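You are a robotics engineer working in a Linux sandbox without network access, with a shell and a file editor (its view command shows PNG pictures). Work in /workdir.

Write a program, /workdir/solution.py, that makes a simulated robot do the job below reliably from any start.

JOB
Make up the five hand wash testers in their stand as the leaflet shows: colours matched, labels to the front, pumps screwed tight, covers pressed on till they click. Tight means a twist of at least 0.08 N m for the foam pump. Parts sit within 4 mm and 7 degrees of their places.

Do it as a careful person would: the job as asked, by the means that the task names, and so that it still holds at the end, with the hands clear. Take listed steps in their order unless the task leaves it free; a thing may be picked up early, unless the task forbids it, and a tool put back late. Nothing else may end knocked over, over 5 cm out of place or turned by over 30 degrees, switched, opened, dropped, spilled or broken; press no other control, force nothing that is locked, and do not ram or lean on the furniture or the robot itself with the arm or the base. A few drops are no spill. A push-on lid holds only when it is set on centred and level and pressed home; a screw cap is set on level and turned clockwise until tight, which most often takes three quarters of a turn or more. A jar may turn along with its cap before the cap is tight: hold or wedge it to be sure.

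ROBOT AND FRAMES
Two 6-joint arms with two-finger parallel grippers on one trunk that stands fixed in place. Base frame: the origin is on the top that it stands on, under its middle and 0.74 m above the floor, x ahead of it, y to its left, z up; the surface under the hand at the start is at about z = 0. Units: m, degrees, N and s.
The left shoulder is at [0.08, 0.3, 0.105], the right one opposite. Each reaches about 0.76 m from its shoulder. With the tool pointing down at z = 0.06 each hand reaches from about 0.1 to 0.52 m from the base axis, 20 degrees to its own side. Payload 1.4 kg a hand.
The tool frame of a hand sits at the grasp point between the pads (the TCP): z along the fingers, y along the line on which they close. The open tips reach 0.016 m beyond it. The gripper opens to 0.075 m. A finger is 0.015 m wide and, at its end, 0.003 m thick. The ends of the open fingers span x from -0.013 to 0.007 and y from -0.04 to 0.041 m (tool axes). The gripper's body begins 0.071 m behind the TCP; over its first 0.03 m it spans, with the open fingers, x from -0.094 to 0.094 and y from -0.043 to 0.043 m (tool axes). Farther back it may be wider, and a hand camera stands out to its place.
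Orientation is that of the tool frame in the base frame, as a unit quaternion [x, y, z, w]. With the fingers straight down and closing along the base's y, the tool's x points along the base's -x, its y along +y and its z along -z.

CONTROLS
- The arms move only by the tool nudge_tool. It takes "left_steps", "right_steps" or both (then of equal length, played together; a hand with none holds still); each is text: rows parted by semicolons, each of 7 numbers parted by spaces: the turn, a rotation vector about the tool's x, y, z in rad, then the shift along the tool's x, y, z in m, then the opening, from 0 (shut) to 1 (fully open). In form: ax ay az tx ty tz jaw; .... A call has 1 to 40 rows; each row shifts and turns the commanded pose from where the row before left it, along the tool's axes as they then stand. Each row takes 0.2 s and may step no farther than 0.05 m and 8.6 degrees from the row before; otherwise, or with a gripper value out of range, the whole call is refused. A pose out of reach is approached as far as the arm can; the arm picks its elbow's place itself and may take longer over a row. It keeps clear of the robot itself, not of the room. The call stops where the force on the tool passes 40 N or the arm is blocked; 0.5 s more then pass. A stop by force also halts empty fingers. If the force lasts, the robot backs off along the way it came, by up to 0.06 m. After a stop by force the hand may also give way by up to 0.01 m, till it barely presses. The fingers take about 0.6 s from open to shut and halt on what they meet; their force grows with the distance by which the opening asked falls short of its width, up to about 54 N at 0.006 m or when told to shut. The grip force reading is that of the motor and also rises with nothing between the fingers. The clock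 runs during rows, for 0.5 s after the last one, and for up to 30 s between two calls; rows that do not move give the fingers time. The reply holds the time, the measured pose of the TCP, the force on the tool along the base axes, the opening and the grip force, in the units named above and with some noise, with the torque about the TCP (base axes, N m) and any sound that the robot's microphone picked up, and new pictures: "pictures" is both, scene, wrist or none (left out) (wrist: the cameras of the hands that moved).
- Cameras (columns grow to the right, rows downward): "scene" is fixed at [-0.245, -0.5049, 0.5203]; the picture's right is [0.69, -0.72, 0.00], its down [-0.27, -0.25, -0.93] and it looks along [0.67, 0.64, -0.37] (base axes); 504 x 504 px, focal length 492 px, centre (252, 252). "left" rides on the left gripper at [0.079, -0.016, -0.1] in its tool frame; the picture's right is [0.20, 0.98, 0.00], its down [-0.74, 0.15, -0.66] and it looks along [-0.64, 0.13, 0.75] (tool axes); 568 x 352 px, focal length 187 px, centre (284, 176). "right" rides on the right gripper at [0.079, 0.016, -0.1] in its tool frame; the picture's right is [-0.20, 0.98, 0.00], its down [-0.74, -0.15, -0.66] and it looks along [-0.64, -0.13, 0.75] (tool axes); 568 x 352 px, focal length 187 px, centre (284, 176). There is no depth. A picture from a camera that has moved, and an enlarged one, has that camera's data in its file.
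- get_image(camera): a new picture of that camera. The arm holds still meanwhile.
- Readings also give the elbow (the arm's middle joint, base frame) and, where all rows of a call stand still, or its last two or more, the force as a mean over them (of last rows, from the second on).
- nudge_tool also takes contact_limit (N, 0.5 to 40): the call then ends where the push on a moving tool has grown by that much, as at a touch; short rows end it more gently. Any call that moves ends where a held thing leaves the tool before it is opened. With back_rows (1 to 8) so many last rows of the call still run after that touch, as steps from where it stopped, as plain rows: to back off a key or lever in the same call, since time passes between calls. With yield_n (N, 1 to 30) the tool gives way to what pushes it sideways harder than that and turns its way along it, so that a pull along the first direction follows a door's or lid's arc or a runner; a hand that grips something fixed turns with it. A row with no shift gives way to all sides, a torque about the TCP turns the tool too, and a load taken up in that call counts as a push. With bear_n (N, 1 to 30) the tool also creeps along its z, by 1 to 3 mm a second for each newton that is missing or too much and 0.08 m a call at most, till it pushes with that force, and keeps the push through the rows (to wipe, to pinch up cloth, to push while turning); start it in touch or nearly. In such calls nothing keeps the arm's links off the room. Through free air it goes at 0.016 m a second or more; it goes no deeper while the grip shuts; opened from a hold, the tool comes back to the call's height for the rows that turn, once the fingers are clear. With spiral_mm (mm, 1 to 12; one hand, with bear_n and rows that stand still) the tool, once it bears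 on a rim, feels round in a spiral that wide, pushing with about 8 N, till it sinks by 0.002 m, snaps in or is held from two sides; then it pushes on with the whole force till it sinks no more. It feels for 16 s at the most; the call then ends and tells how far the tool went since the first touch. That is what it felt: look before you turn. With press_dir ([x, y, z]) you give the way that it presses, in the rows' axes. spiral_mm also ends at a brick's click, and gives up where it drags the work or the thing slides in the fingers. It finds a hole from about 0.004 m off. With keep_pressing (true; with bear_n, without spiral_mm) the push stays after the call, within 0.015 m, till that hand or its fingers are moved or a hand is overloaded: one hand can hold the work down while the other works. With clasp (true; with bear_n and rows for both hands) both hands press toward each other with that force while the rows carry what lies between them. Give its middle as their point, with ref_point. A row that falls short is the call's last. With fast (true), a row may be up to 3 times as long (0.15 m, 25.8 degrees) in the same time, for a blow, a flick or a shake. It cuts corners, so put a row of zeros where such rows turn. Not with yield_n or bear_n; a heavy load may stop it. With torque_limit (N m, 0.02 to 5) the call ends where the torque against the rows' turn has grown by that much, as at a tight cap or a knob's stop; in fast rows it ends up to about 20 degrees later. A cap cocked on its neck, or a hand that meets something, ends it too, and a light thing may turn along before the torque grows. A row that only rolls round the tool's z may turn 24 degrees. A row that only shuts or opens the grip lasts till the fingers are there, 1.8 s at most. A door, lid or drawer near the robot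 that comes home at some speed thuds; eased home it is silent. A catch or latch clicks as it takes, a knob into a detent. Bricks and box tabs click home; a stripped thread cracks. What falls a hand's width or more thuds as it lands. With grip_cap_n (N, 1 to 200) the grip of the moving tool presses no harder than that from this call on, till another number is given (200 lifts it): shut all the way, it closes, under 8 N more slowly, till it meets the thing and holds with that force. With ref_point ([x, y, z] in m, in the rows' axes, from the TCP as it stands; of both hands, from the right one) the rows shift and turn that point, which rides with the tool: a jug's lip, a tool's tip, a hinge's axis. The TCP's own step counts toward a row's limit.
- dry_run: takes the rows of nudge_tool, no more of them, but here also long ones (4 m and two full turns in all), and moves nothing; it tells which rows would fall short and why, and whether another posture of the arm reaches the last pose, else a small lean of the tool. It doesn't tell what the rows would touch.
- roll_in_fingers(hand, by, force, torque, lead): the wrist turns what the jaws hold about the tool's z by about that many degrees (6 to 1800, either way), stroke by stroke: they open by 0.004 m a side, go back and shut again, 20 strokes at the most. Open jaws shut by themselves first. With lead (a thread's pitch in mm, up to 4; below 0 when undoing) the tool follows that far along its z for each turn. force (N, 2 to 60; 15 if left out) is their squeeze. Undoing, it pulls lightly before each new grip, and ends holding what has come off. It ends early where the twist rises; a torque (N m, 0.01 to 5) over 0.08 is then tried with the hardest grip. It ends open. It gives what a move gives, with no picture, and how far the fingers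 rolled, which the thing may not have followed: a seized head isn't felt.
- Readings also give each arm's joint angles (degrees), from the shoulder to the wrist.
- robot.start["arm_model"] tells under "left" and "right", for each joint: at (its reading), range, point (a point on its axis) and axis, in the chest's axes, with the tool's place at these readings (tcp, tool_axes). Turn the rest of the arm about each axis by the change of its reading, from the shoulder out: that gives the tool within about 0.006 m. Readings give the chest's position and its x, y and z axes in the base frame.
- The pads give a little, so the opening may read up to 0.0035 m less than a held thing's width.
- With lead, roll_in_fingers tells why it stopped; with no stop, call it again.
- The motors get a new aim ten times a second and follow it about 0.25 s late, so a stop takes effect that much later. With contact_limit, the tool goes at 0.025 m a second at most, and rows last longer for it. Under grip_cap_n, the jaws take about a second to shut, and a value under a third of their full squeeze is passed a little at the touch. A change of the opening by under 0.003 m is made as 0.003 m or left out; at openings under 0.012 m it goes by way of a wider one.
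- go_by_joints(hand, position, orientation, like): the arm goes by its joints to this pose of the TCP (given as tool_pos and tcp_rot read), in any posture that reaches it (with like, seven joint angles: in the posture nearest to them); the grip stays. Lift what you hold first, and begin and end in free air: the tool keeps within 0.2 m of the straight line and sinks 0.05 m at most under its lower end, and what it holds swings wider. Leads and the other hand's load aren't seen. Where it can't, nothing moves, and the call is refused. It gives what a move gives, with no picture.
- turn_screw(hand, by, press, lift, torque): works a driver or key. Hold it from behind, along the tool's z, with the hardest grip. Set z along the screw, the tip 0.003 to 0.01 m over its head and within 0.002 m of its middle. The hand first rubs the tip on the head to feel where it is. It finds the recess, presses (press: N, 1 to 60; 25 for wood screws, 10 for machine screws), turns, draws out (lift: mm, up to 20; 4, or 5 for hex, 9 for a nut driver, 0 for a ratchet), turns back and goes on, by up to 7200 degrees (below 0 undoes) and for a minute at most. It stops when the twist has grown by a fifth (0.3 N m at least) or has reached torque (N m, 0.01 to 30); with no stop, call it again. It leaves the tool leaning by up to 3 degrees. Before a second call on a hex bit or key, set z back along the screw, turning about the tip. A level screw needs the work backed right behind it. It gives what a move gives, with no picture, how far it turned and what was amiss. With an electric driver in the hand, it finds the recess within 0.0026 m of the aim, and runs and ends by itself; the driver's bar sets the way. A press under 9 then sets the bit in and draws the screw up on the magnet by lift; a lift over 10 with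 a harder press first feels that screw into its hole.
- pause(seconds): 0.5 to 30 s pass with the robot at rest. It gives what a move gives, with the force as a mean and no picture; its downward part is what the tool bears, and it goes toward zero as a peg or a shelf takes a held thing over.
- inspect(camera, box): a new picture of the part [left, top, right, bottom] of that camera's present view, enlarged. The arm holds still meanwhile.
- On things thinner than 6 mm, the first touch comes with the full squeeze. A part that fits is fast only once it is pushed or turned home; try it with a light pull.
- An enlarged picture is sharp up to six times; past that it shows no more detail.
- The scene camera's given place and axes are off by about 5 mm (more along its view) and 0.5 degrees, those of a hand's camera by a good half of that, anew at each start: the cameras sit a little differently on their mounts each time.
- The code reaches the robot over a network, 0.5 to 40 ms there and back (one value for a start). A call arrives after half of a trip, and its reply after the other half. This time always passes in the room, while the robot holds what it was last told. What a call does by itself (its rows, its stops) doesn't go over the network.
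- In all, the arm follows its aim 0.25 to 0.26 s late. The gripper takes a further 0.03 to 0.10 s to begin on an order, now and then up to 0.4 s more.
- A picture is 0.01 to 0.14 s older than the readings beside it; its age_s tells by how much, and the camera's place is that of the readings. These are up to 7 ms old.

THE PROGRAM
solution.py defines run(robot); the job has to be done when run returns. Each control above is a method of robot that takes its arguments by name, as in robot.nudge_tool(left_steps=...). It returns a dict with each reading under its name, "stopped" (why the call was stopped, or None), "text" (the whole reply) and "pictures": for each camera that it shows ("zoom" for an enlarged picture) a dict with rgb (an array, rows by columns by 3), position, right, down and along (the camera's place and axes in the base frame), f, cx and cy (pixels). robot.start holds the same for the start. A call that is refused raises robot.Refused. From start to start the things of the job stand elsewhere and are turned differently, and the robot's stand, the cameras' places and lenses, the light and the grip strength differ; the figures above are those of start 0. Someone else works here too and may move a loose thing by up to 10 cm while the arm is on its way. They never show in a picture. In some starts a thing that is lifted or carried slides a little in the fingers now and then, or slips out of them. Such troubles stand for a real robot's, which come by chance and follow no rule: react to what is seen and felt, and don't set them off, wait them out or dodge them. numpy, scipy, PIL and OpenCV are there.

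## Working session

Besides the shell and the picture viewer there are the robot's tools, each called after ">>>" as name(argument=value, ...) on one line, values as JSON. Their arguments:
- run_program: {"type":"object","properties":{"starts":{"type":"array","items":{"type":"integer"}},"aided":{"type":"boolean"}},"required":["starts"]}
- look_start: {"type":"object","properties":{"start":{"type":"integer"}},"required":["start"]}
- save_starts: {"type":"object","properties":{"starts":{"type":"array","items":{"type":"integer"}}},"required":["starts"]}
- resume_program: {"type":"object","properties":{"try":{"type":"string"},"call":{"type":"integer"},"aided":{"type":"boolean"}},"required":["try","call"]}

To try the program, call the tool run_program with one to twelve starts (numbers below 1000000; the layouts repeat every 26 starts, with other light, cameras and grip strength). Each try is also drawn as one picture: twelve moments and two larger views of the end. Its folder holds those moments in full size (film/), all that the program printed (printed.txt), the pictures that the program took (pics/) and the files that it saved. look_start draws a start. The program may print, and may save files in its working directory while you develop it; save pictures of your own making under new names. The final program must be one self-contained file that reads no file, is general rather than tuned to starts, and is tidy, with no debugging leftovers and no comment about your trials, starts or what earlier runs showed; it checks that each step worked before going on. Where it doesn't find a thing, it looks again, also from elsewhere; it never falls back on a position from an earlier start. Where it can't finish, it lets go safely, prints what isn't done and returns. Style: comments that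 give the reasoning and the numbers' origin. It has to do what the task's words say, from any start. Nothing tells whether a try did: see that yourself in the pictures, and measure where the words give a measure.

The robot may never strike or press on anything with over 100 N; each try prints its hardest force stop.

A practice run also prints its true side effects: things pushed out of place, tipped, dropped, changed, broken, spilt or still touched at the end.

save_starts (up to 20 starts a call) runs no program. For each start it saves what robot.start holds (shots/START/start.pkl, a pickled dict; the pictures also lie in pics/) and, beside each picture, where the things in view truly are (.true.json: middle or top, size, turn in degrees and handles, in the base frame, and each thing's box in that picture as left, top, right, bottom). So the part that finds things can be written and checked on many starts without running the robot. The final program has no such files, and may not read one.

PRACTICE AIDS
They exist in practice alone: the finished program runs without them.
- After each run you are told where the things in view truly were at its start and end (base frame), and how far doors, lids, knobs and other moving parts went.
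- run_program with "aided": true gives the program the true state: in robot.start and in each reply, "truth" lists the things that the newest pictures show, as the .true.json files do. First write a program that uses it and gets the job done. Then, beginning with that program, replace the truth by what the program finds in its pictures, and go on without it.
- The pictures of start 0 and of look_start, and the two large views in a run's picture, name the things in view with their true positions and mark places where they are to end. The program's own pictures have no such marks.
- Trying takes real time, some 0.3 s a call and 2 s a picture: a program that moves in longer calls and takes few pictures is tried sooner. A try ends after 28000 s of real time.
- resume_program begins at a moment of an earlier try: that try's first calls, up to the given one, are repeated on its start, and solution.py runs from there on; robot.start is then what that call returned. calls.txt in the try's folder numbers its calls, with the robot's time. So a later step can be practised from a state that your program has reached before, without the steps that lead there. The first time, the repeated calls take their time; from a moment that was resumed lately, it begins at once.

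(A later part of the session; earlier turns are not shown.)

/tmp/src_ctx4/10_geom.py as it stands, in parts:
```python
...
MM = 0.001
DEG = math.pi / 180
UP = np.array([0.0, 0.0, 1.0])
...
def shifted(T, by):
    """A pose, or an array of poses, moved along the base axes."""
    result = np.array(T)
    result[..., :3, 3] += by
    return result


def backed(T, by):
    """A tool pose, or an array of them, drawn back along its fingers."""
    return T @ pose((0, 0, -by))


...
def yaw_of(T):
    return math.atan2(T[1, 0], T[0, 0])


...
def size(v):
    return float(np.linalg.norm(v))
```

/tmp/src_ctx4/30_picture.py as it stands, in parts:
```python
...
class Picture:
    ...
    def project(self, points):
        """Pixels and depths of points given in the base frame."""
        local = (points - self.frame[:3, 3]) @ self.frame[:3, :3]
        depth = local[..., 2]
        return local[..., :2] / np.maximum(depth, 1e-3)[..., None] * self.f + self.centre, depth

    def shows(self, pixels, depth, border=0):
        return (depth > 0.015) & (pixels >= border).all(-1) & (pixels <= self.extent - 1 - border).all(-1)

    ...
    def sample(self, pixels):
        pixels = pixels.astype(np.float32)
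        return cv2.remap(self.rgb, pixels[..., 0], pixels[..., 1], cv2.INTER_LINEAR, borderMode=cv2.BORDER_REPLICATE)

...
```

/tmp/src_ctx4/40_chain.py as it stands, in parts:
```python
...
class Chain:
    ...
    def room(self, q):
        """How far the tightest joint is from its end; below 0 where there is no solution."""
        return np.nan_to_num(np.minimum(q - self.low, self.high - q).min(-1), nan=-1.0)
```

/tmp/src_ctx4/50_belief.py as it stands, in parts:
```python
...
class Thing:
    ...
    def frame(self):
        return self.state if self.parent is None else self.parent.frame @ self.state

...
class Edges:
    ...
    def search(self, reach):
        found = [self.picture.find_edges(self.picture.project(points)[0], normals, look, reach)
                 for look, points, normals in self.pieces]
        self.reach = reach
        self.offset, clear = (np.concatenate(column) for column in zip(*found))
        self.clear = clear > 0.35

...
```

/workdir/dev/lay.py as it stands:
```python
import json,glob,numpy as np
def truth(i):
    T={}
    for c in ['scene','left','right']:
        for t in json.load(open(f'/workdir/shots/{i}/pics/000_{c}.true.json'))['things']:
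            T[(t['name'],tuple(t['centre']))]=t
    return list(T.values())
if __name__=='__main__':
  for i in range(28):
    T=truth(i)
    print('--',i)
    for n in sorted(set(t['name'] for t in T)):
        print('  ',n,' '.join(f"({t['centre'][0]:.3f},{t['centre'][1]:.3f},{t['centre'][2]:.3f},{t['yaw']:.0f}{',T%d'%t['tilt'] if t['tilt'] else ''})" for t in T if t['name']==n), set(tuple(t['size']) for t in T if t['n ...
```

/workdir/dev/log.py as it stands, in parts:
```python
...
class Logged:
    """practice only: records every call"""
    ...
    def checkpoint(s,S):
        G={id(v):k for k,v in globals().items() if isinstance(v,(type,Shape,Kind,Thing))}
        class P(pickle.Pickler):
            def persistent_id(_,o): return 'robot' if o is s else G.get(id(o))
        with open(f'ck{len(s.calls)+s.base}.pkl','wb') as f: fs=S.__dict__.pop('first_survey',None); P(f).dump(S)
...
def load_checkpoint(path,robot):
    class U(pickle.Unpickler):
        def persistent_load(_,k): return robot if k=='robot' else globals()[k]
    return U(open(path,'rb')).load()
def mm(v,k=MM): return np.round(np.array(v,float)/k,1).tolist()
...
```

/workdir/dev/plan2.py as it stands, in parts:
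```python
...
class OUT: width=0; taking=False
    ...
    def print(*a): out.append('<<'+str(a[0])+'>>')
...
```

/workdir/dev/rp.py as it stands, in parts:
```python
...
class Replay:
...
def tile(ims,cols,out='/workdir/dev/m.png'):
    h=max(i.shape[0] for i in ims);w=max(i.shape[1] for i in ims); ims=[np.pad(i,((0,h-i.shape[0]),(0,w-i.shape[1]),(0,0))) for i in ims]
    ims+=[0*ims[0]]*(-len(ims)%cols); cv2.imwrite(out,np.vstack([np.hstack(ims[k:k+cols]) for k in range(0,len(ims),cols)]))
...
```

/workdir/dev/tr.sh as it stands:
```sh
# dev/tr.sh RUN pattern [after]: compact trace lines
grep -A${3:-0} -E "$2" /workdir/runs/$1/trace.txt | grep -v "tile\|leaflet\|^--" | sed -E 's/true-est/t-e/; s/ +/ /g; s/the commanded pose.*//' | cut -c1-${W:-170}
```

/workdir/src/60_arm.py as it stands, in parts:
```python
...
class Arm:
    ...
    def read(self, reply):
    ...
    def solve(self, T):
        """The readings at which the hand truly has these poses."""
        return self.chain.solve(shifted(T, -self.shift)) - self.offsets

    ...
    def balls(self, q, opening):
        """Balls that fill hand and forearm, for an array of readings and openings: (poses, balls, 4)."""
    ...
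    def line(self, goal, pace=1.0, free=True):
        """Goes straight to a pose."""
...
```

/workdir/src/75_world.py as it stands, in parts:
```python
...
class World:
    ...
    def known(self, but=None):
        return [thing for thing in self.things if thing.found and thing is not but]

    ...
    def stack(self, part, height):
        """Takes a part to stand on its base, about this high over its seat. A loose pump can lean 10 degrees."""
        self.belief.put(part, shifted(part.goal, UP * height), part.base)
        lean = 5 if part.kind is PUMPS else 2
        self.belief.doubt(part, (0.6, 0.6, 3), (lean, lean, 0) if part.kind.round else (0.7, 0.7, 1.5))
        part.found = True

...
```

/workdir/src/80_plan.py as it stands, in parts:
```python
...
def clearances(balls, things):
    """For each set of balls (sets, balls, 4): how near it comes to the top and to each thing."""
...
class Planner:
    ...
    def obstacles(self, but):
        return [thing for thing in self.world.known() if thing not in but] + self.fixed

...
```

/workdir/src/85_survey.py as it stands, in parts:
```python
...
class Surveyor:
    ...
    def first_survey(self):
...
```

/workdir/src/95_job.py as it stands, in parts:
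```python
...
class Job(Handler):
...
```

View /workdir/dev/m.png

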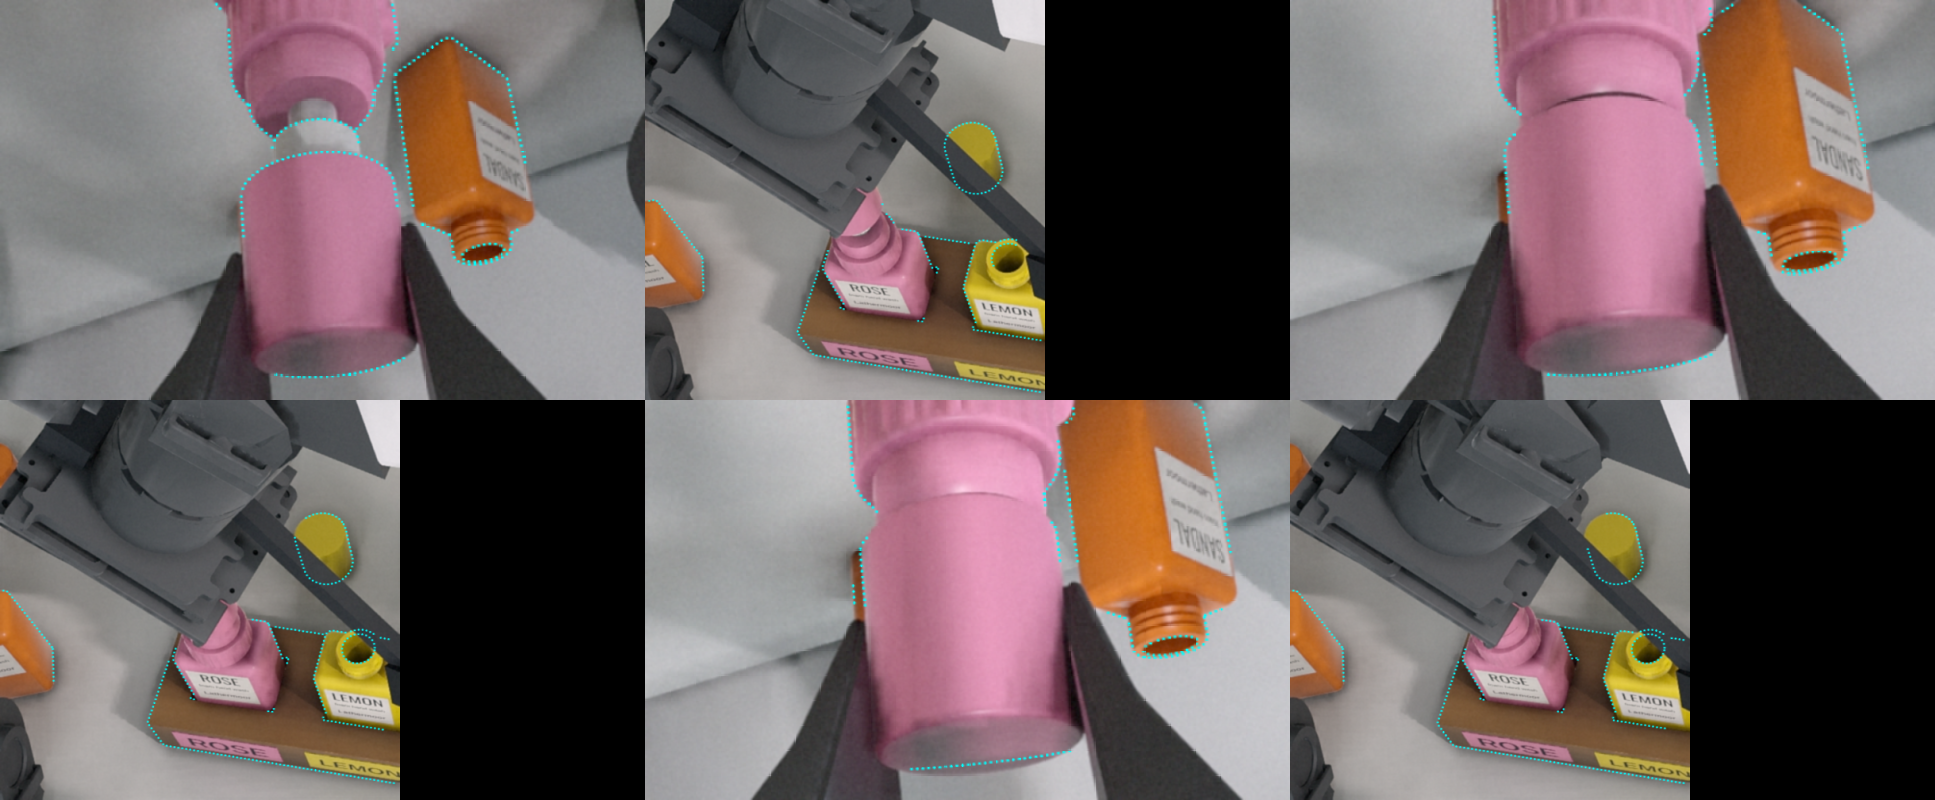

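```bash
cd /workdir && W=165 dev/tr.sh 028_start40 "." | grep -v "gate\|measure" | sed -n 7,40p
```

```text
 136s c84 TAKE pink bottle left cost 0.7 w 32 tilt 0 lean 0 facing 26.4 [422.9, 324.9, -0.4] t-e [-1.0, -0.7, 1.1] z0.044 yaw-78.0 tilt0
 155s c96 held 31.6 share 0.78 1.7 -0.1 -0.9 / 0.1 -0.0 -0.5 t-e [-1.3, -1.1, 0.1] z0.06 yaw-77.0 tilt0
 155s c96 to home tilt 0
 168s c113 TAKE yellow bottle left cost 3.1 w 32 tilt 30 lean 0 facing 12.9 [236.2, 383.0, 0.4] t-e [-0.3, -1.9, 0.4] z0.044 yaw112.0 tilt0
 183s c123 held 31.6 share 0.77 0.6 0.6 -0.4 / 0.5 0.2 -0.8 t-e [-0.9, -0.8, -0.0] z0.062 yaw112.0 tilt1
 183s c123 to home tilt 30
 205s c149 TAKE blue bottle left cost 6.1 w 46 tilt 40 lean 0 facing 25.8 [488.2, 377.4, -0.6] t-e [-0.4, -1.2, 1.3] z0.044 yaw133.0 tilt0
 218s c159 held 45.4 share 0.72 0.5 0.4 -0.5 / -0.3 -0.2 -0.3 t-e [-1.0, -1.3, 1.3] z0.058 yaw134.0 tilt1
 218s c159 to ('stopover', [212.0, -230.0, 0.0], 0) tilt 40
 218s c159 !! advance the left arm has no clear way
 223s c163 to ('stopover', [488.2, 377.4, -0.6], 0) tilt 40
 231s c171 TAKE blue bottle left cost 6.2 w 46 tilt 40 lean 0 facing 35.3 [488.6, 378.0, -0.6] t-e [-0.8, -0.9, 1.4] z0.044 yaw138.0 tilt0
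 241s c181 held 45.4 share 0.73 0.3 0.3 -1.3 / -0.3 -0.2 -0.3 t-e [-1.2, -1.0, 0.6] z0.058 yaw138.0 tilt0
 241s c181 to ('stopover', [212.0, -230.0, 0.0], 0) tilt 40
 241s c181 !! advance the left arm has no clear way
 246s c185 to ('stopover', [488.6, 378.0, -0.6], 0) tilt 40
 255s c194 TAKE blue bottle left cost 6.3 w 46 tilt 40 lean 0 facing 44.8 [488.0, 379.6, -0.7] t-e [-1.2, -0.4, 1.4] z0.044 yaw137.0 tilt0
 265s c204 held 45.4 share 0.76 -0.1 0.2 -1.9 / -0.5 -0.4 -0.2 t-e [-1.5, -1.2, 0.5] z0.059 yaw138.0 tilt0
 265s c204 to ('stopover', [212.0, -230.0, 0.0], 0) tilt 40
 272s c205 !! follow the left arm fell short
 276s c209 TRUE NEW foam pump [300.0, -119.0, 65.0] -93.0 0
 276s c209 TRUE NEW foam pump [372.0, -282.0, 22.0] -57.0 106
 276s c209 TRUE NEW foam pump [304.0, -69.0, 65.0] 7.0 0
 276s c209 TRUE NEW foam pump [294.0, -169.0, 65.0] 52.0 0
 276s c210 to ('stopover', [488.0, 379.6, -0.7], 0) tilt 40
 290s c219 TAKE blue bottle left cost 6.3 w 46 tilt 40 lean 0 facing 53.5 [488.5, 379.6, -0.7] t-e [-1.7, -1.4, 1.5] z0.044 yaw137.0 tilt0
 302s c230 held 45.6 share 0.74 -0.4 0.5 -0.4 / 1.3 0.3 0.9 t-e [-1.2, -0.9, 1.8] z0.058 yaw137.0 tilt0
 302s c230 to ('stopover', [212.0, -230.0, 0.0], 0) tilt 40
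 302s c230 !! advance the left arm has no clear way
 306s c234 to ('stopover', [488.5, 379.6, -0.7], 0) tilt 40
 315s c242 TAKE blue bottle left cost 6.2 w 46 tilt 40 lean 0 facing 63.2 [490.1, 379.0, -0.8] t-e [-1.3, -0.8, 1.5] z0.044 yaw138.0 tilt0
 329s c255 held 45.4 share 0.7 -1.3 0.3 -0.9 / -0.5 -0.2 -0.9 t-e [-1.4, -1.3, 1.2] z0.054 yaw138.0 tilt1
 329s c255 to ('stopover', [212.0, -230.0, 0.0], 0) tilt 40
 336s c256 !! follow the left arm fell short
```

```bash
cd /workdir && W=165 dev/tr.sh 028_start35 "." | grep -v "gate\|measure" | sed -n 1,42p | cut -c1-150; cat dev/plan2.py
```

```text
 41s c22 TAKE green bottle right cost 0.0 w 46 tilt 0 lean 0 facing 7.9 [260.4, -17.6, 0.1] t-e [-1.5, 1.6, 0.7] z0.044 yaw34.0 tilt0
 76s c24 MOVED blue bottle False 0.0 0.0 0.0 / -0.0 -0.0 0.0 [38. 8.] t-e [-0.6, -3.7, 1.2] z0.044 yaw-10.0 tilt0
 78s c26 MOVED green bottle True -1.0 1.8 0.0 / -0.0 0.0 -0.3 [66. 22.] t-e [-0.1, -0.6, 0.7] z0.044 yaw34.0 tilt0
 85s c32 held 46.2 share 0.51 1.1 -0.9 0.4 / 0.8 -0.6 1.2 t-e [-2.0, 0.6, 0.9] z0.061 yaw34.0 tilt0
 85s c32 to home tilt 1
 102s c55 LOOKED ROUND from 52 ['blue bottle'] [] [('blue bottle', True, [523.3, 374.8, -0.0], 0, 't-e [0.7, -2.8, 0.8] z0.044 yaw-10.0 tilt0')]
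 102s c55 TAKE pink bottle left cost 0.0 w 46 tilt 0 lean 0 facing 19.6 [361.9, 189.6, -0.1] t-e [0.2, -0.5, 0.9] z0.044 yaw-78.0 tilt0
 127s c68 held 45.6 share 0.82 -1.2 0.1 -0.8 / -0.0 -0.3 0.2 t-e [0.5, 0.2, 0.1] z0.059 yaw-78.0 tilt0
 127s c68 to home tilt 0
 142s c88 TAKE yellow bottle left cost 5.0 w 32 tilt 30 lean 0 facing 21.8 [366.8, 380.3, -0.2] t-e [1.2, -2.1, 1.0] z0.044 yaw106.0 tilt0
 158s c98 held 31.8 share 0.67 0.6 0.2 -0.6 / 0.4 -0.2 0.3 t-e [0.5, -1.2, 0.7] z0.061 yaw106.0 tilt0
 158s c98 to ('stopover', [344.0, 184.0, 0.0], 0) tilt 30
 171s c107 TRUE NEW tester bottle [344.0, 184.0, 44.0] 29.0 0
 171s c107 TAKE yellow bottle left cost 0.0 w 32 tilt 0 lean 0 facing 22.3 [343.1, 184.6, 0.0] t-e [0.9, -0.6, 0.7] z0.044 yaw29.0 tilt0
 188s c117 held 31.8 share 0.68 0.6 -0.1 -0.7 / 0.2 -0.1 1.0 t-e [-0.9, 0.3, 0.1] z0.061 yaw30.0 tilt0
 188s c117 to home tilt 0
 209s c137 TAKE blue bottle left cost 9.1 w 32 tilt 20 lean 0 facing 3.8 [522.9, 374.0, 0.1] t-e [1.0, -1.9, 0.7] z0.044 yaw-10.0 tilt0
 227s c148 held 31.8 share 0.67 0.2 -0.1 -0.4 / 0.4 -0.6 0.9 t-e [1.0, -2.0, 0.4] z0.064 yaw-12.0 tilt0
 227s c148 to home tilt 19
 255s c180 !! advance no hand can bring the orange bottle to its place
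 290s c198 LOOKED ROUND from 180 ['orange bottle'] [] [('orange bottle', True, [169.3, 326.4, 0.0], 0, 't-e [1.7, -0.3, 0.7] z0.044 yaw-73.0 tilt0')]
 290s c198 !! advance no hand can bring the orange bottle to its place
 303s c205 LOOKED ROUND from 198 ['orange bottle'] [] [('orange bottle', True, [169.5, 325.7, -0.0], 0, 't-e [1.4, 0.3, 0.8] z0.044 yaw-73.0 tilt0')]
 303s c205 TAKE yellow pump right cost 15.1 w 19 tilt 39 lean 96 facing 0.0 [401.0, -219.7, 24.7] t-e [-1.1, 0.1, 2.6] z0.022 yaw138.0 tilt106
 321s c210 MOVED yellow pump False 0.0 0.0 0.0 / 0.0 0.0 0.0 [34. 8.] t-e [-1.8, 0.3, 2.6] z0.022 yaw138.0 tilt106
 321s c210 !! take the yellow pump is not as it was
 336s c219 LOOKED ROUND from 212 ['yellow pump'] [] [('yellow pump', True, [402.0, -220.2, 22.3], 95, 't-e [-1.9, 0.6, 3.8] z0.022 yaw138.0 tilt106')]
 336s c219 TAKE yellow pump right cost 15.5 w 19 tilt 38 lean 95 facing 0.0 [402.0, -220.2, 22.3] t-e [-1.9, 0.6, 3.8] z0.022 yaw138.0 tilt106
 350s c223 MOVED yellow pump False 0.0 0.0 0.0 / 0.0 0.0 0.0 [29. 5.] t-e [-3.6, -0.4, 3.1] z0.022 yaw138.0 tilt106
 350s c223 !! take the yellow pump is not as it was
 359s c230 LOOKED ROUND from 225 ['yellow pump'] [] [('yellow pump', True, [315.6, -318.9, 30.6], 101, 't-e [19.3, 23.9, 1.3] z0.022 yaw138.0 tilt106'
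 359s c230 TAKE yellow pump right cost 15.5 w 4 tilt 17 lean 101 facing 0.0 [315.6, -318.9, 30.6] t-e [19.3, 23.9, 1.3] z0.022 yaw138.0 tilt106
 370s c232 MOVED yellow pump True -4.9 4.5 -0.9 / 0.4 -0.3 -5.0 [38. 13.] t-e [19.5, 23.0, 1.8] z0.022 yaw138.0 tilt106
 373s c234 !! take the yellow pump is not as it was
 377s c236 TAKE yellow pump right cost 15.7 w 4 tilt 24 lean 101 facing 0.0 [310.6, -314.1, 29.6] t-e [18.6, 23.4, 1.9] z0.022 yaw138.0 tilt106
 386s c238 MOVED yellow pump True -19.4 69.8 -8.7 / 1.9 -7.3 -64.9 [35. 15.] t-e [23.2, 4.2, 4.4] z0.022 yaw138.0 tilt106
 386s c238 !! take the yellow pump is not as it was
 386s c238 TAKE yellow pump right cost 13.2 w 4 tilt 22 lean 93 facing 0.0 [291.4, -242.9, 20.5] t-e [23.2, 4.2, 4.4] z0.022 yaw138.0 tilt106
 398s c240 MOVED yellow pump False 0.0 0.0 0.0 / 0.0 0.0 0.0 [30. 3.] t-e [23.2, 4.2, 4.4] z0.022 yaw138.0 tilt106
 398s c240 !! take the yellow pump is not as it was
 402s c245 LOOKED ROUND from 240 ['yellow pump'] [] [('yellow pump', True, [401.0, -218.6, 26.6], 98, 't-e [-2.2, -0.1, 2.5] z0.022 yaw138.0 tilt106')
 402s c245 TAKE yellow pump right cost 18.9 w 19 tilt 48 lean 98 facing 0.0 [401.0, -218.6, 26.6] t-e [-2.2, -0.1, 2.5] z0.022 yaw138.0 tilt106
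# offline: the whole job on an ideal robot, from survey beliefs (beliefs/bN.pkl) or true layouts
exec(open('/workdir/dev/rp.py').read()); exec(open('/workdir/dev/log.py').read())
from lay import truth
class R:
    class Refused(Exception): pass
def build(i):
    if os.path.exists(f'/workdir/beliefs/b{i}.pkl'):
        S=load_checkpoint(f'/workdir/beliefs/b{i}.pkl',R); S.planner.__init__(S.world); S.planner.fence_in(); return S
    R.start=pickle.load(open(f'/workdir/shots/{i}/start.pkl','rb')); S=Job(R); W=S.world; T=truth(i)
    def of(n): return [t for t in T if t['name']==n]
    s=of('tester stand')[0]; W.lay(W.stand,standing(*s['centre'][:2],0,s['yaw']*DEG),1,1)
    for p,t in zip(W.bottles,of('tester bottle')): W.lay(p,standing(*t['centre'][:2],0,t['yaw']*DEG),1,1)
    for p,t in zip(W.covers,of('pump cover')): W.lay(p,standing(*t['centre'][:2]),1,1)
    up=[t for t in of('foam pump') if t['tilt']<20]
    for p,t in zip(W.pumps,up): W.lay(p,standing(*t['centre'][:2],.014),1,1)
    if len(up)>=2:
        sp=np.array([t['centre'] for t in up])*(1,1,0); al=np.linalg.svd(sp-sp.mean(0))[2][0]; al*=np.sign(al[1]); top=sp[np.argmax(sp[:,1])]
        W.lay(W.rack,standing(*(top-al*.1),math.atan2(al[1],al[0])),1,1)
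    S.planner.fence_in()
    for a in S.arms: send(a,[lookout(a,*PARKED)])
    return S
def send(s,aims,**k):
    q=s.aim=np.array(aims[-1]); T=s.chain.forward(q); r=dict(s.reply,stopped='torque' if 'torque_limit' in k else None); s.sag=np.zeros(6); s.sounds+='snap'*(s.held is None)
    r.update({f'{s.side}_joint angles':np.insert(np.degrees(q),2,0),f'{s.side}_tool_pos':T[:3,3],f'{s.side}_tcp_rot':to_quaternion(T[:3,:3]),f'{s.side}_width':s.opening or (OUT.width if s.held or OUT.taking else 0)}); s.read(r)
Arm.send=send; Arm.learn_aim=lambda s:None
Job.look=Job.look_round=lambda *a,**k:None; Job.examine=lambda *a,**k:1.0
def measure(s,arm,p,g): s.world.stack(p,0); return 0
Job.measure=measure
class OUT: width=0; taking=False
def tilt(T): return round(math.degrees(math.acos(min(1,-T[2,2]))))
def hook(cls,name,pre=None,post=None):
    f=getattr(cls,name)
    def g(s,*a,**k):
        if pre: pre(s,*a,**k)
        r=f(s,*a,**k)
        if post: post(s,r,*a,**k)
        return r
    setattr(cls,name,g)
def t0(s,p,c):
    OUT.width=c.width; OUT.taking=True; T=p.frame@c.grasp; OUT.t=time.time()
    B=c.arm.balls(c.arm.solve(T)[None],c.width+SPARE_OPENING); hard=clearances(B,s.planner.obstacles([p])).min(); soft=clearances(B,s.planner.surroundings)[0,1:]
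    out.append(f"{p.kind.name[0]}{c.arm.side[0]}{c.cost:.1f}"+(f"[w{c.width/MM:.0f} z{place(c.grasp,PAD)[2]/MM:.0f} t{tilt(T)} roll{T[2,1]:.2f} hard{hard/MM:.0f} soft{np.round(soft/MM).astype(int)}]" if c.cost>2.5 else ''))
hook(Handler,'take',t0,lambda *a: setattr(OUT,'taking',False))
hook(Planner,'destination',post=lambda s,r,arm,*c,**k: out.append(f"->{mm(place(r[1],arm.held.kind.grip)[:2])}") if not r[0] else tilt(r[1]@inverse(arm.held.state))>35 and out.append(f"home t{tilt(r[1]@inverse(arm.held.state))}"))
hook(Planner,'sweep',post=lambda s,r,p: out.append(f"s{len(r[1])}"))
for i in map(int,sys.argv[1:]):
    out=[]; print_=print; S=build(i); t=time.time()
    def print(*a): out.append('<<'+str(a[0])+'>>')
    if os.environ.get('ONLY'):
        for p in S.world.bottles+[p for p in S.world.pumps if p.upright]: S.world.stack(p,0); p.fast=True
        S.world.covers=[]
    S.work(); S.finish(); print=print_
    print(i,'%.0fs'%(time.time()-t),*out,flush=True)
```

```bash
cd /workdir && cat dev/crop.py; ls runs/028_start35/ck2*.pkl; CK=205 SC=2 WANT="208 210" python3 dev/r2.py runs/028_start35 dev/full.py "show(cols=2,w=560)" 2>&1 | tail -1
```

```text
# python3 dev/crop.py part RUN:ck:call,call ... crops round a part in logged pictures, with the belief of that checkpoint
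exec(open('/workdir/dev/rp.py').read()); exec(open('/workdir/dev/log.py').read())
ims=[]
for a in sys.argv[2:]:
    d,ck,ks=a.split(':'); d='runs/'+d; R=Replay(d); J=load_checkpoint(f'{d}/ck{ck}.pkl',R); W=J.world; t=[p for p in W.things if p.name==sys.argv[1]][0]
    for k in map(int,ks.split(',')):
        for n,kw,r in R.calls[max(0,k-R.__dict__.get('base',0)-60):k]:
            if not isinstance(r,str) and 'left_width' in r: [x.read(r) for x in W.arms]
        n,kw,r=R.calls[k-1]; D=dict(list(r['pictures'].values())[0]); D['rgb']=cv2.imdecode(D['rgb'],1); cam=W.camera if kw['camera']=='scene' else [x.lens for x in W.arms if x.side==kw['camera']][0]
        p=W.develop(D,kw['camera'],cam); px,dep=p.project(place(t.frame,t.shape.middle)[None]); x,y=px[0]; r=.11*p.f/dep[0]*2; M=np.float32([[200/r,0,200-2*x*200/r],[0,200/r,200-2*y*200/r]])
        ims.append(cv2.warpAffine(draw(p,W.known(),W.known(),2),M,(400,400),flags=cv2.INTER_CUBIC))
tile(ims,4)
runs/028_start35/ck205.pkl
runs/028_start35/ck219.pkl
runs/028_start35/ck22.pkl
runs/028_start35/ck230.pkl
runs/028_start35/ck236.pkl
runs/028_start35/ck238.pkl
runs/028_start35/ck245.pkl
runs/028_start35/ck249.pkl
runs/028_start35/ck251.pkl
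runs/028_start35/ck272.pkl
runs/028_start35/ck299.pkl
end of log
```

View /workdir/dev/m.png

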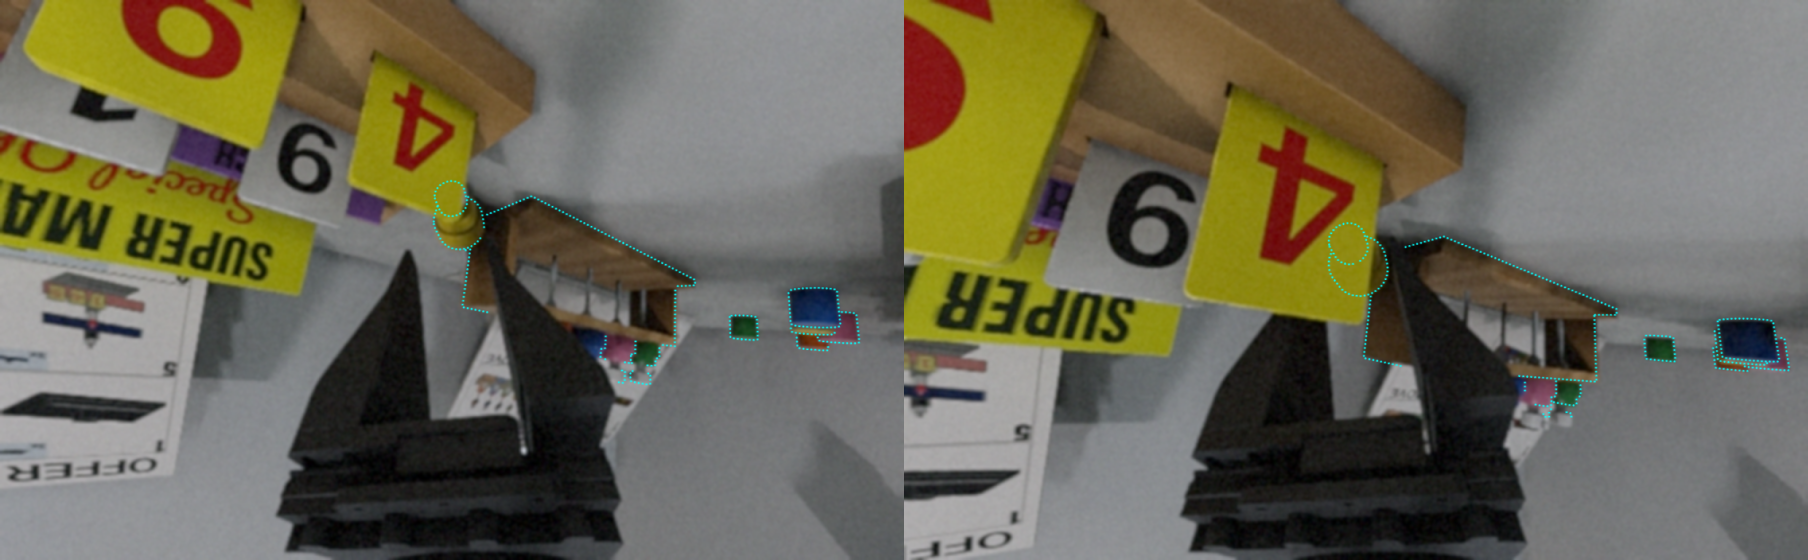

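```bash
cd /workdir && cp -r src /tmp/src_ctx5
ls dev/*.py | tr '\n' ' '; ls runs/028_start35/ck1*.pkl | head -20 | tr '\n' ' '; cat > dev/t30.py <<'E'
exec(open('/workdir/dev/rp.py').read()); exec(open('/workdir/dev/log.py').read())
R=Replay('runs/028_start35'); J=load_checkpoint('runs/028_start35/ck180.pkl',R); W=J.world; P=J.planner
p=[b for b in W.bottles if b.colour=='orange'][0]
print([(t.name,mm(t.frame[:3,3]),round(yaw_of(t.frame)/DEG)) for t in W.known() if size(t.frame[:2,3]-p.frame[:2,3])<.2])
print(W.arms[0].chain.points, np.degrees(W.arms[0].chain.low),np.degrees(W.arms[0].chain.high),np.degrees(W.arms[0].chain.at))
for arm in W.arms:
    T=p.frame@p.kind.grasps; q=arm.solve(np.array([T,backed(T,.02),backed(T,.06),shifted(T,UP*.018)])); room=arm.chain.room(q).min(0)
    ok=np.flatnonzero((room>2.5*DEG)&(T[:,2,2]<-.25)); obs=P.obstacles([p])
    for g in ok:
        B=np.concatenate([arm.balls(e[[g]],p.kind.widths[g]+.015) for e in q],1); c=clearances(B,obs)[0]; k=c.argmin()
        print(arm.side,mm(p.kind.widths[g]),'z',np.round(T[g,:3,2],2),'room %.0f'%(room[g]/DEG),np.round(np.degrees(q[0,g])),mm(c[k]),'top' if k==0 else obs[k-1].name or k-1-len(obs))
E
python3 dev/t30.py
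```

```text
dev/ba.py dev/build.py dev/calls.py dev/col.py dev/crop.py dev/crop2.py dev/ed.py dev/follow.py dev/full.py dev/kin.py dev/lay.py dev/log.py dev/m2.py dev/m3.py dev/m4.py dev/meas.py dev/mm.py dev/mont.py dev/mv.py dev/mv2.py dev/mv3.py dev/p1.py dev/pf.py dev/plan1.py dev/plan2.py dev/r1.py dev/r2.py dev/rp.py dev/stop.py dev/sv.py dev/t1.py dev/t10.py dev/t11.py dev/t12.py dev/t13.py dev/t14.py dev/t15.py dev/t16.py dev/t17.py dev/t18.py dev/t19.py dev/t2.py dev/t20.py dev/t21.py dev/t22.py dev/t23.py dev/t24.py dev/t25.py dev/t26.py dev/t27.py dev/t28.py dev/t3.py dev/t4.py dev/t5.py dev/t6.py dev/t7.py dev/t8.py dev/t9.py dev/tw.py dev/x0.py dev/x1.py dev/x10.py dev/x2.py dev/x3.py dev/x4.py dev/x5.py dev/x6.py dev/x7.py dev/x8.py dev/x9.py runs/028_start35/ck1008.pkl runs/028_start35/ck107.pkl runs/028_start35/ck1134.pkl runs/028_start35/ck1240.pkl runs/028_start35/ck137.pkl runs/028_start35/ck180.pkl runs/028_start35/ck198.pkl [('pink bottle', [164.9, 181.9, 9.0], -94), ('orange bottle', [169.3, 326.3, 0.7], -72), ('pink cover', [256.2, 231.8, 0.1], -4), ('yellow cover', [263.8, 152.5, 0.2], 0), ('green cover', [353.2, 275.6, -0.7], -5), ('orange cover', [298.8, 370.9, -0.3], -4)]
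[[0.06 0.3  0.06]
 [0.08 0.3  0.1 ]
 [0.19 0.3  0.34]
 [0.44 0.3  0.36]
 [0.48 0.3  0.28]
 [0.44 0.3  0.25]] [-148.    -88.     28.73  -88.     14.   -118.  ] [173. 118. 175.  88. 166. 118.] [ 0.51 25.07 76.07 79.1  89.42  0.75]
left 31.7 z [-0.16  0.48 -0.86] room 3 [ 31. -11. 141.  72. 106. -32.] -7.4 pink bottle
left 31.7 z [-0.11  0.33 -0.94] room 3 [ 25. -21. 142.  71. 102. -40.] -10.8 -2
left 31.7 z [-0.05  0.17 -0.98] room 4 [ 16. -30. 143.  70.  95. -50.] -15.5 -2
left 31.7 z [ 0.  0. -1.] room 4 [  4. -36. 143.  71.  87. -62.] -20.2 -2
left 45.6 z [-0.32 -0.1  -0.94] room 3 [-18.  -5. 130.  72.  87.   5.] -3.5 -2
left 45.6 z [-0.16 -0.05 -0.99] room 6 [-18. -15. 134.  69.  87.   5.] -12.4 -2
left 45.6 z [ 0.  0. -1.] room 9 [-18. -27. 139.  66.  87.   5.] -25.3 -2
left 45.6 z [ 0.17  0.06 -0.98] room 11 [-18. -39. 143.  63.  87.   5.] -41.6 -2
left 45.6 z [ 0.33  0.11 -0.94] room 12 [-18. -51. 147.  62.  88.   6.] -60.9 -2
left 45.6 z [ 0.48  0.16 -0.86] room 12 [-17. -65. 151.  61.  88.   6.] -76.3 -2
left 31.7 z [ 0.16 -0.47 -0.87] room 3 [-68. -12. 141.  72.  68.  42.] -14.0 -2
left 31.7 z [ 0.11 -0.32 -0.94] room 3 [-61. -22. 142.  71.  72.  50.] -17.1 -2
left 31.7 z [ 0.05 -0.16 -0.99] room 4 [-52. -30. 143.  70.  79.  61.] -20.6 -2
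left 31.7 z [ 0.  0. -1.] room 4 [-40. -36. 143.  71.  87.  73.] -21.5 -2
left 45.6 z [ 0.89  0.29 -0.34] room 8 [160.  21. 167.  60.  88.   4.] -93.4 -2
left 45.6 z [ 0.82  0.27 -0.5 ] room 5 [160.  -1. 168.  70.  88.   4.] -95.6 -2
right 31.7 z [-0.24  0.73 -0.64] room 14 [ 75.  56.  47.  29.  64. -25.] -18.5 -2
right 31.7 z [-0.27  0.82 -0.5 ] room 37 [ 74.  48.  68.   5.  60. -21.] -23.1 stand
right 31.7 z [-0.29  0.89 -0.34] room 38 [ 73.  46.  82. -16.  56. -16.] -27.4 stand
```

```bash
cd /workdir && cat > dev/t31.py <<'E'
# keeps the survey's stills of runs in stills/N.pkl, and draws the wall's foot from above
exec(open('/workdir/dev/rp.py').read()); exec(open('/workdir/dev/log.py').read())
os.makedirs('stills',exist_ok=True)
for d in sys.argv[1:]:
    R=Replay(d); S=Job(R); W=S.world; i=int(d.split('start')[1])
    try: st=S.first_survey()
    except End: print(d,'short'); continue
    for p in st: p.shares={}; p.rgb=p.rgb.astype(np.float16); p.replies=None
    S.stills=st; R.calls=[]; R.base=0; os.chdir('/tmp'); Logged.checkpoint(R,S); os.chdir('/workdir'); os.system(f'mv /tmp/ck0.pkl stills/s{i}.pkl')
E
(python3 dev/t31.py runs/026_start{11,13,14,19,20,24,5,6,8,9} > /tmp/a.txt 2>&1 & python3 dev/t31.py runs/028_start{27,30,35,39,40,41} runs/025_start{2,4} runs/024_start22 >/tmp/b.txt 2>&1; wait); cat /tmp/a.txt /tmp/b.txt | tail -5; du -sh stills; ls stills | tr '\n' ' '; df -h /workdir | tail -1; grep -l dry_run runs/*/calls.txt
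```

```text
                 ~~~~~^^^^^^^
  File "/workdir/src/75_world.py", line 19, in __init__
    self.camera = self.belief.admit(Thing(None, lenses["scene"]), [5 * MM, 5 * MM, 8 * MM] + [0.5 * DEG] * 3)
                                                ~~~~~~^^^^^^^^^
KeyError: 'scene'
407M	stills
s11.pkl s13.pkl s14.pkl s19.pkl s2.pkl s20.pkl s24.pkl s27.pkl s30.pkl s35.pkl s39.pkl s4.pkl s40.pkl s41.pkl s5.pkl s6.pkl s8.pkl s9.pkl /dev/vda        252G  8.8G   73G  11% /
runs/004_start6/calls.txt
runs/010_start3/calls.txt
runs/027_start9/calls.txt
```

```bash
cd /workdir && python3 - <<'E'
import pickle,collections
st,calls=pickle.load(open('runs/027_start9/log.pkl','rb'))[:2]
T=[c[2]['text'] for c in calls if c[0]=='dry_run' and not isinstance(c[2],str)]
print(len(T), [k for k in calls[-1][2]] if not isinstance(calls[-1][2],str) else '')
seen=set()
for t in T:
    k=t[:25]+t[-30:]
    if k not in seen and len(seen)<4: seen.add(k); print(repr(t[:520]))
E
cat > dev/t32.py <<'E'
exec(open('/workdir/dev/rp.py').read()); exec(open('/workdir/dev/log.py').read())
def load(i):
    S=load_checkpoint(f'/workdir/stills/s{i}.pkl',None)
    for p in S.stills: p.rgb=p.rgb.astype(np.float32)
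    return S
if __name__=='__main__' and len(sys.argv)>1 and sys.argv[0].endswith('t32.py'):
  ims=[]
  for i in map(int,sys.argv[1:]):
    S=load(i); X,Y=np.meshgrid(np.arange(0,.8,.002),np.arange(.6,.36,-.002)); P=np.stack([X,Y,0*X],-1); col=[]
    for k in (0,3,4,5,6):
        p=S.stills[k]; px,d=p.project(P); im=p.sample(px)*p.shows(px,d)[...,None]; im=(255*np.clip(im/255,0,1)**.6).astype(np.uint8)[:,:,::-1].copy()
        for y in (.45,.5): cv2.line(im,(0,int((.6-y)/.002)),(12,int((.6-y)/.002)),(0,255,255))
        col.append(im)
    ims+=col
  tile(ims,5)
E
python3 dev/t32.py 39 35 40 41 27 5 8
```

```text
320 ['stopped', 'text', 'every row is in reach', 'truth', 'pictures']
"left hand would fall short: row 32, 33, 34, 35, 36, 37, 38, 39, 40 (row 32: the arm would meet the robot's body; short by 0.006 m and 4.0 degrees; no clear posture reaches the last pose from here)"
'every row is in reach'
"left hand would fall short: row 40 (row 40: the arm would meet the robot's body; short by 0.007 m and 5.0 degrees; no clear posture reaches the last pose from here; it does with the tool turned by [0.0, 15.0, 0.0] degrees about the base axes)"
"right hand would fall short: row 26, 27, 28, 29, 30, 31, 32, 33, 34, 35, 36, 37, 38, 39, 40 (row 26: the arm would meet the robot's body; short by 0.006 m and 3.0 degrees; no clear posture reaches the last pose from here)"
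```

View /workdir/dev/m.png

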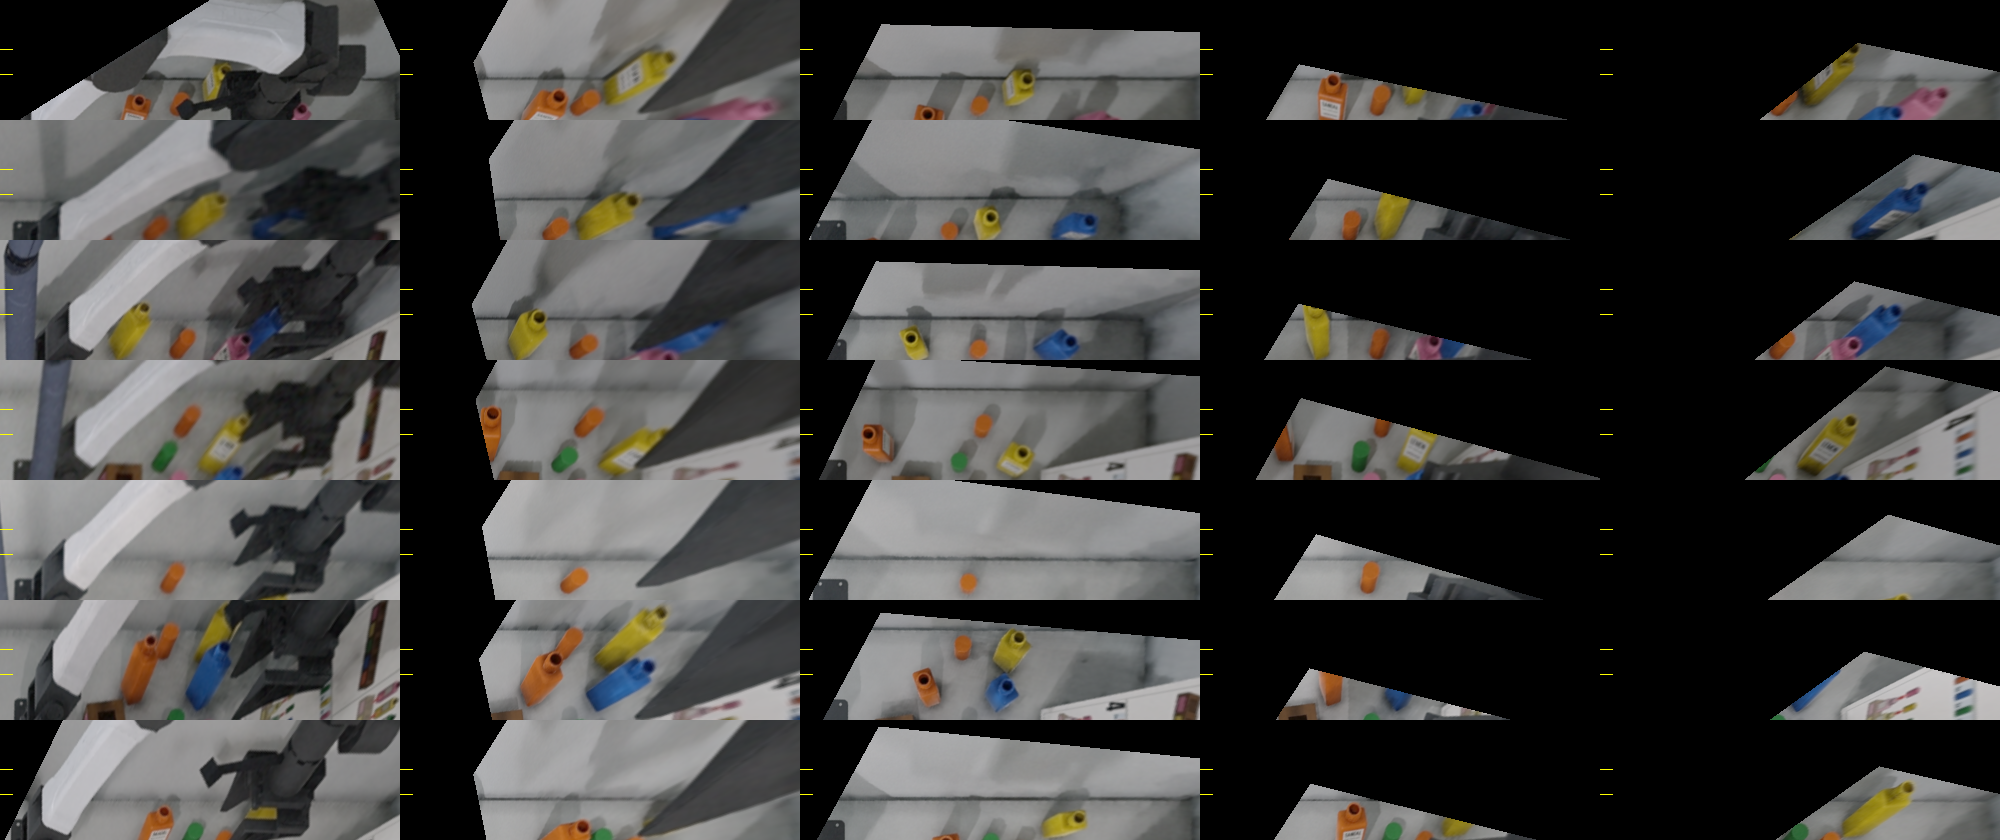

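```bash
cd /workdir && cat dev/ed.py && cat >> src/70_search.py <<'E'


def seam(pictures, axis, across, along):
    """Where the top meets a wall that stands square to a base axis: the darkest line, of those at `across`."""
    spots = np.zeros((len(across), len(along), 3))
    spots[..., axis], spots[..., 1 - axis] = across[:, None], along
    aside, score = np.eye(3)[axis] * 9 * MM, 0
    for picture in pictures:
        pixels, depth = picture.project(spots + np.array([-1, 0, 1])[:, None, None, None] * aside)
        before, on, beyond = (np.log(picture.sample(each).mean(2) + 6) for each in pixels)
        score = score + (np.clip(np.minimum(before, beyond) - on, 0, 0.2) * picture.shows(pixels, depth).all(0)).mean(1)
    return across[score.argmax()], score
E
cat > dev/t33.py <<'E'
exec(open('/workdir/dev/t32.py').read())
for i in sorted(int(f[1:-4]) for f in os.listdir('stills')):
    S=load(i); W=S.world; sp=np.array([t.frame[:3,3] for t in W.known()]); a=np.arange(sp[:,1].max(),.62,MM)
    y,s=seam(S.stills,1,a,np.arange(.12,.6,.004)); s2=s[np.abs(a-y)>.012].max()
    b=np.arange(.58,.85,MM); x,t=seam(S.stills,0,b,np.arange(y-.12,y-.01,.004)); t2=t[np.abs(b-x)>.02].max()
    print(i,'wall %.0f (%.2f vs %.2f) maxy %.0f | back %.0f (%.2f vs %.2f) maxx %.0f | rack'%(y/MM,s.max(),s2,sp[:,1].max()/MM,x/MM,t.max(),t2,sp[:,0].max()/MM),mm(W.rack.frame[:2,3]),'stand',mm(W.stand.frame[:2,3]))
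E
python3 dev/t33.py
```

```text
def sub(f,a,b,n=1):
    f='/workdir/src/'+f if '/' not in f else f
    s=open(f).read(); assert s.count(a)>=1,(f,a); open(f,'w').write(s.replace(a,b) if n==0 else s.replace(a,b,n))
def cut(f,a,b,new):
    f='/workdir/src/'+f if '/' not in f else f
    s=open(f).read(); i=s.index(a); j=s.index(b,i+1) if b else len(s); open(f,'w').write(s[:i]+new+s[j:])
2 wall 444 (0.77 vs 0.07) maxy 367 | back 688 (0.51 vs 0.25) maxx 531 | rack [402.2, -104.2] stand [240.0, 97.3]
4 wall 443 (0.79 vs 0.09) maxy 384 | back 745 (0.34 vs 0.22) maxx 500 | rack [456.4, -70.0] stand [249.6, 86.6]
5 wall 545 (0.48 vs 0.07) maxy 496 | back 767 (0.28 vs 0.20) maxx 455 | rack [410.3, 1.6] stand [221.9, 168.0]
6 wall 444 (0.60 vs 0.09) maxy 418 | back 688 (0.26 vs 0.15) maxx 493 | rack [398.6, -105.8] stand [231.4, 53.9]
8 wall 442 (0.75 vs 0.07) maxy 383 | back 787 (0.27 vs 0.22) maxx 537 | rack [497.1, -104.6] stand [298.7, 86.7]
9 wall 443 (0.69 vs 0.14) maxy 380 | back 640 (0.35 vs 0.29) maxx 524 | rack [358.2, -112.2] stand [155.4, 31.0]
11 wall 492 (0.61 vs 0.05) maxy 448 | back 740 (0.32 vs 0.24) maxx 549 | rack [453.5, -62.8] stand [300.6, 143.6]
13 wall 443 (0.46 vs 0.08) maxy 413 | back 826 (0.22 vs 0.19) maxx 561 | rack [452.2, -127.4] stand [288.0, 56.1]
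14 wall 444 (0.65 vs 0.09) maxy 383 | back 693 (0.30 vs 0.17) maxx 487 | rack [358.7, -111.3] stand [203.6, 35.5]
19 wall 445 (0.54 vs 0.08) maxy 424 | back 692 (0.35 vs 0.31) maxx 567 | rack [469.4, -120.6] stand [290.8, 119.1]
20 wall 441 (0.46 vs 0.07) maxy 410 | back 795 (0.48 vs 0.24) maxx 525 | rack [501.8, -102.9] stand [298.5, 46.5]
24 wall 446 (0.73 vs 0.07) maxy 383 | back 745 (0.26 vs 0.22) maxx 534 | rack [460.1, -77.1] stand [286.1, 73.0]
27 wall 444 (0.67 vs 0.06) maxy 389 | back 783 (0.24 vs 0.17) maxx 556 | rack [501.0, -105.8] stand [319.9, 51.3]
30 wall 444 (0.76 vs 0.08) maxy 386 | back 744 (0.20 vs 0.20) maxx 505 | rack [454.1, -68.0] stand [248.4, 86.9]
35 wall 444 (0.66 vs 0.10) maxy 381 | back 641 (0.29 vs 0.19) maxx 525 | rack [358.0, -112.0] stand [154.3, 30.1]
39 wall 443 (0.63 vs 0.10) maxy 414 | back 795 (0.43 vs 0.22) maxx 560 | rack [452.2, -126.2] stand [287.9, 56.6]
40 wall 445 (0.74 vs 0.12) maxy 384 | back 693 (0.39 vs 0.17) maxx 488 | rack [357.6, -110.4] stand [204.7, 35.7]
41 wall 544 (0.49 vs 0.08) maxy 461 | back 747 (0.34 vs 0.25) maxx 417 | rack [404.4, -15.8] stand [221.6, 166.0]
```

```bash
cd /workdir && CK=78 WANT="84" python3 dev/r2.py runs/028_start39 dev/full.py "
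a=W.arms[0]; B=a.balls(a.q[None],a.width)[0]; k=np.argsort(-(B[:,1]+B[:,3]))[:5]; print(k,mm(B[k]),mm(B[k,1]+B[k,3]))
print([ (i,mm(place(t.frame,t.shape.corners)[:,1].max())) for i,t in enumerate(a.body)]); print(a.frame, mm(a.width))" 2>&1 | tail -7
```

```text
end of log
[58 76 61 64 67] [[465.5, 440.3, 202.4, 17.0], [433.4, 411.6, 274.9, 45.0], [442.3, 438.0, 190.9, 17.0], [419.1, 435.8, 179.3, 17.0], [397.7, 433.7, 168.7, 17.0]] [457.3, 456.6, 455.0, 452.8, 450.7]
[(0, 441.6), (1, 392.4), (2, 372.1), (3, 445.1), (4, 463.0), (5, 395.0), (6, 456.6)]
[[-0.89 -0.09  0.44  0.43]
 [-0.08  1.    0.04  0.4 ]
 [-0.44 -0.   -0.9   0.09]
 [ 0.    0.    0.    1.  ]] 33.1
```

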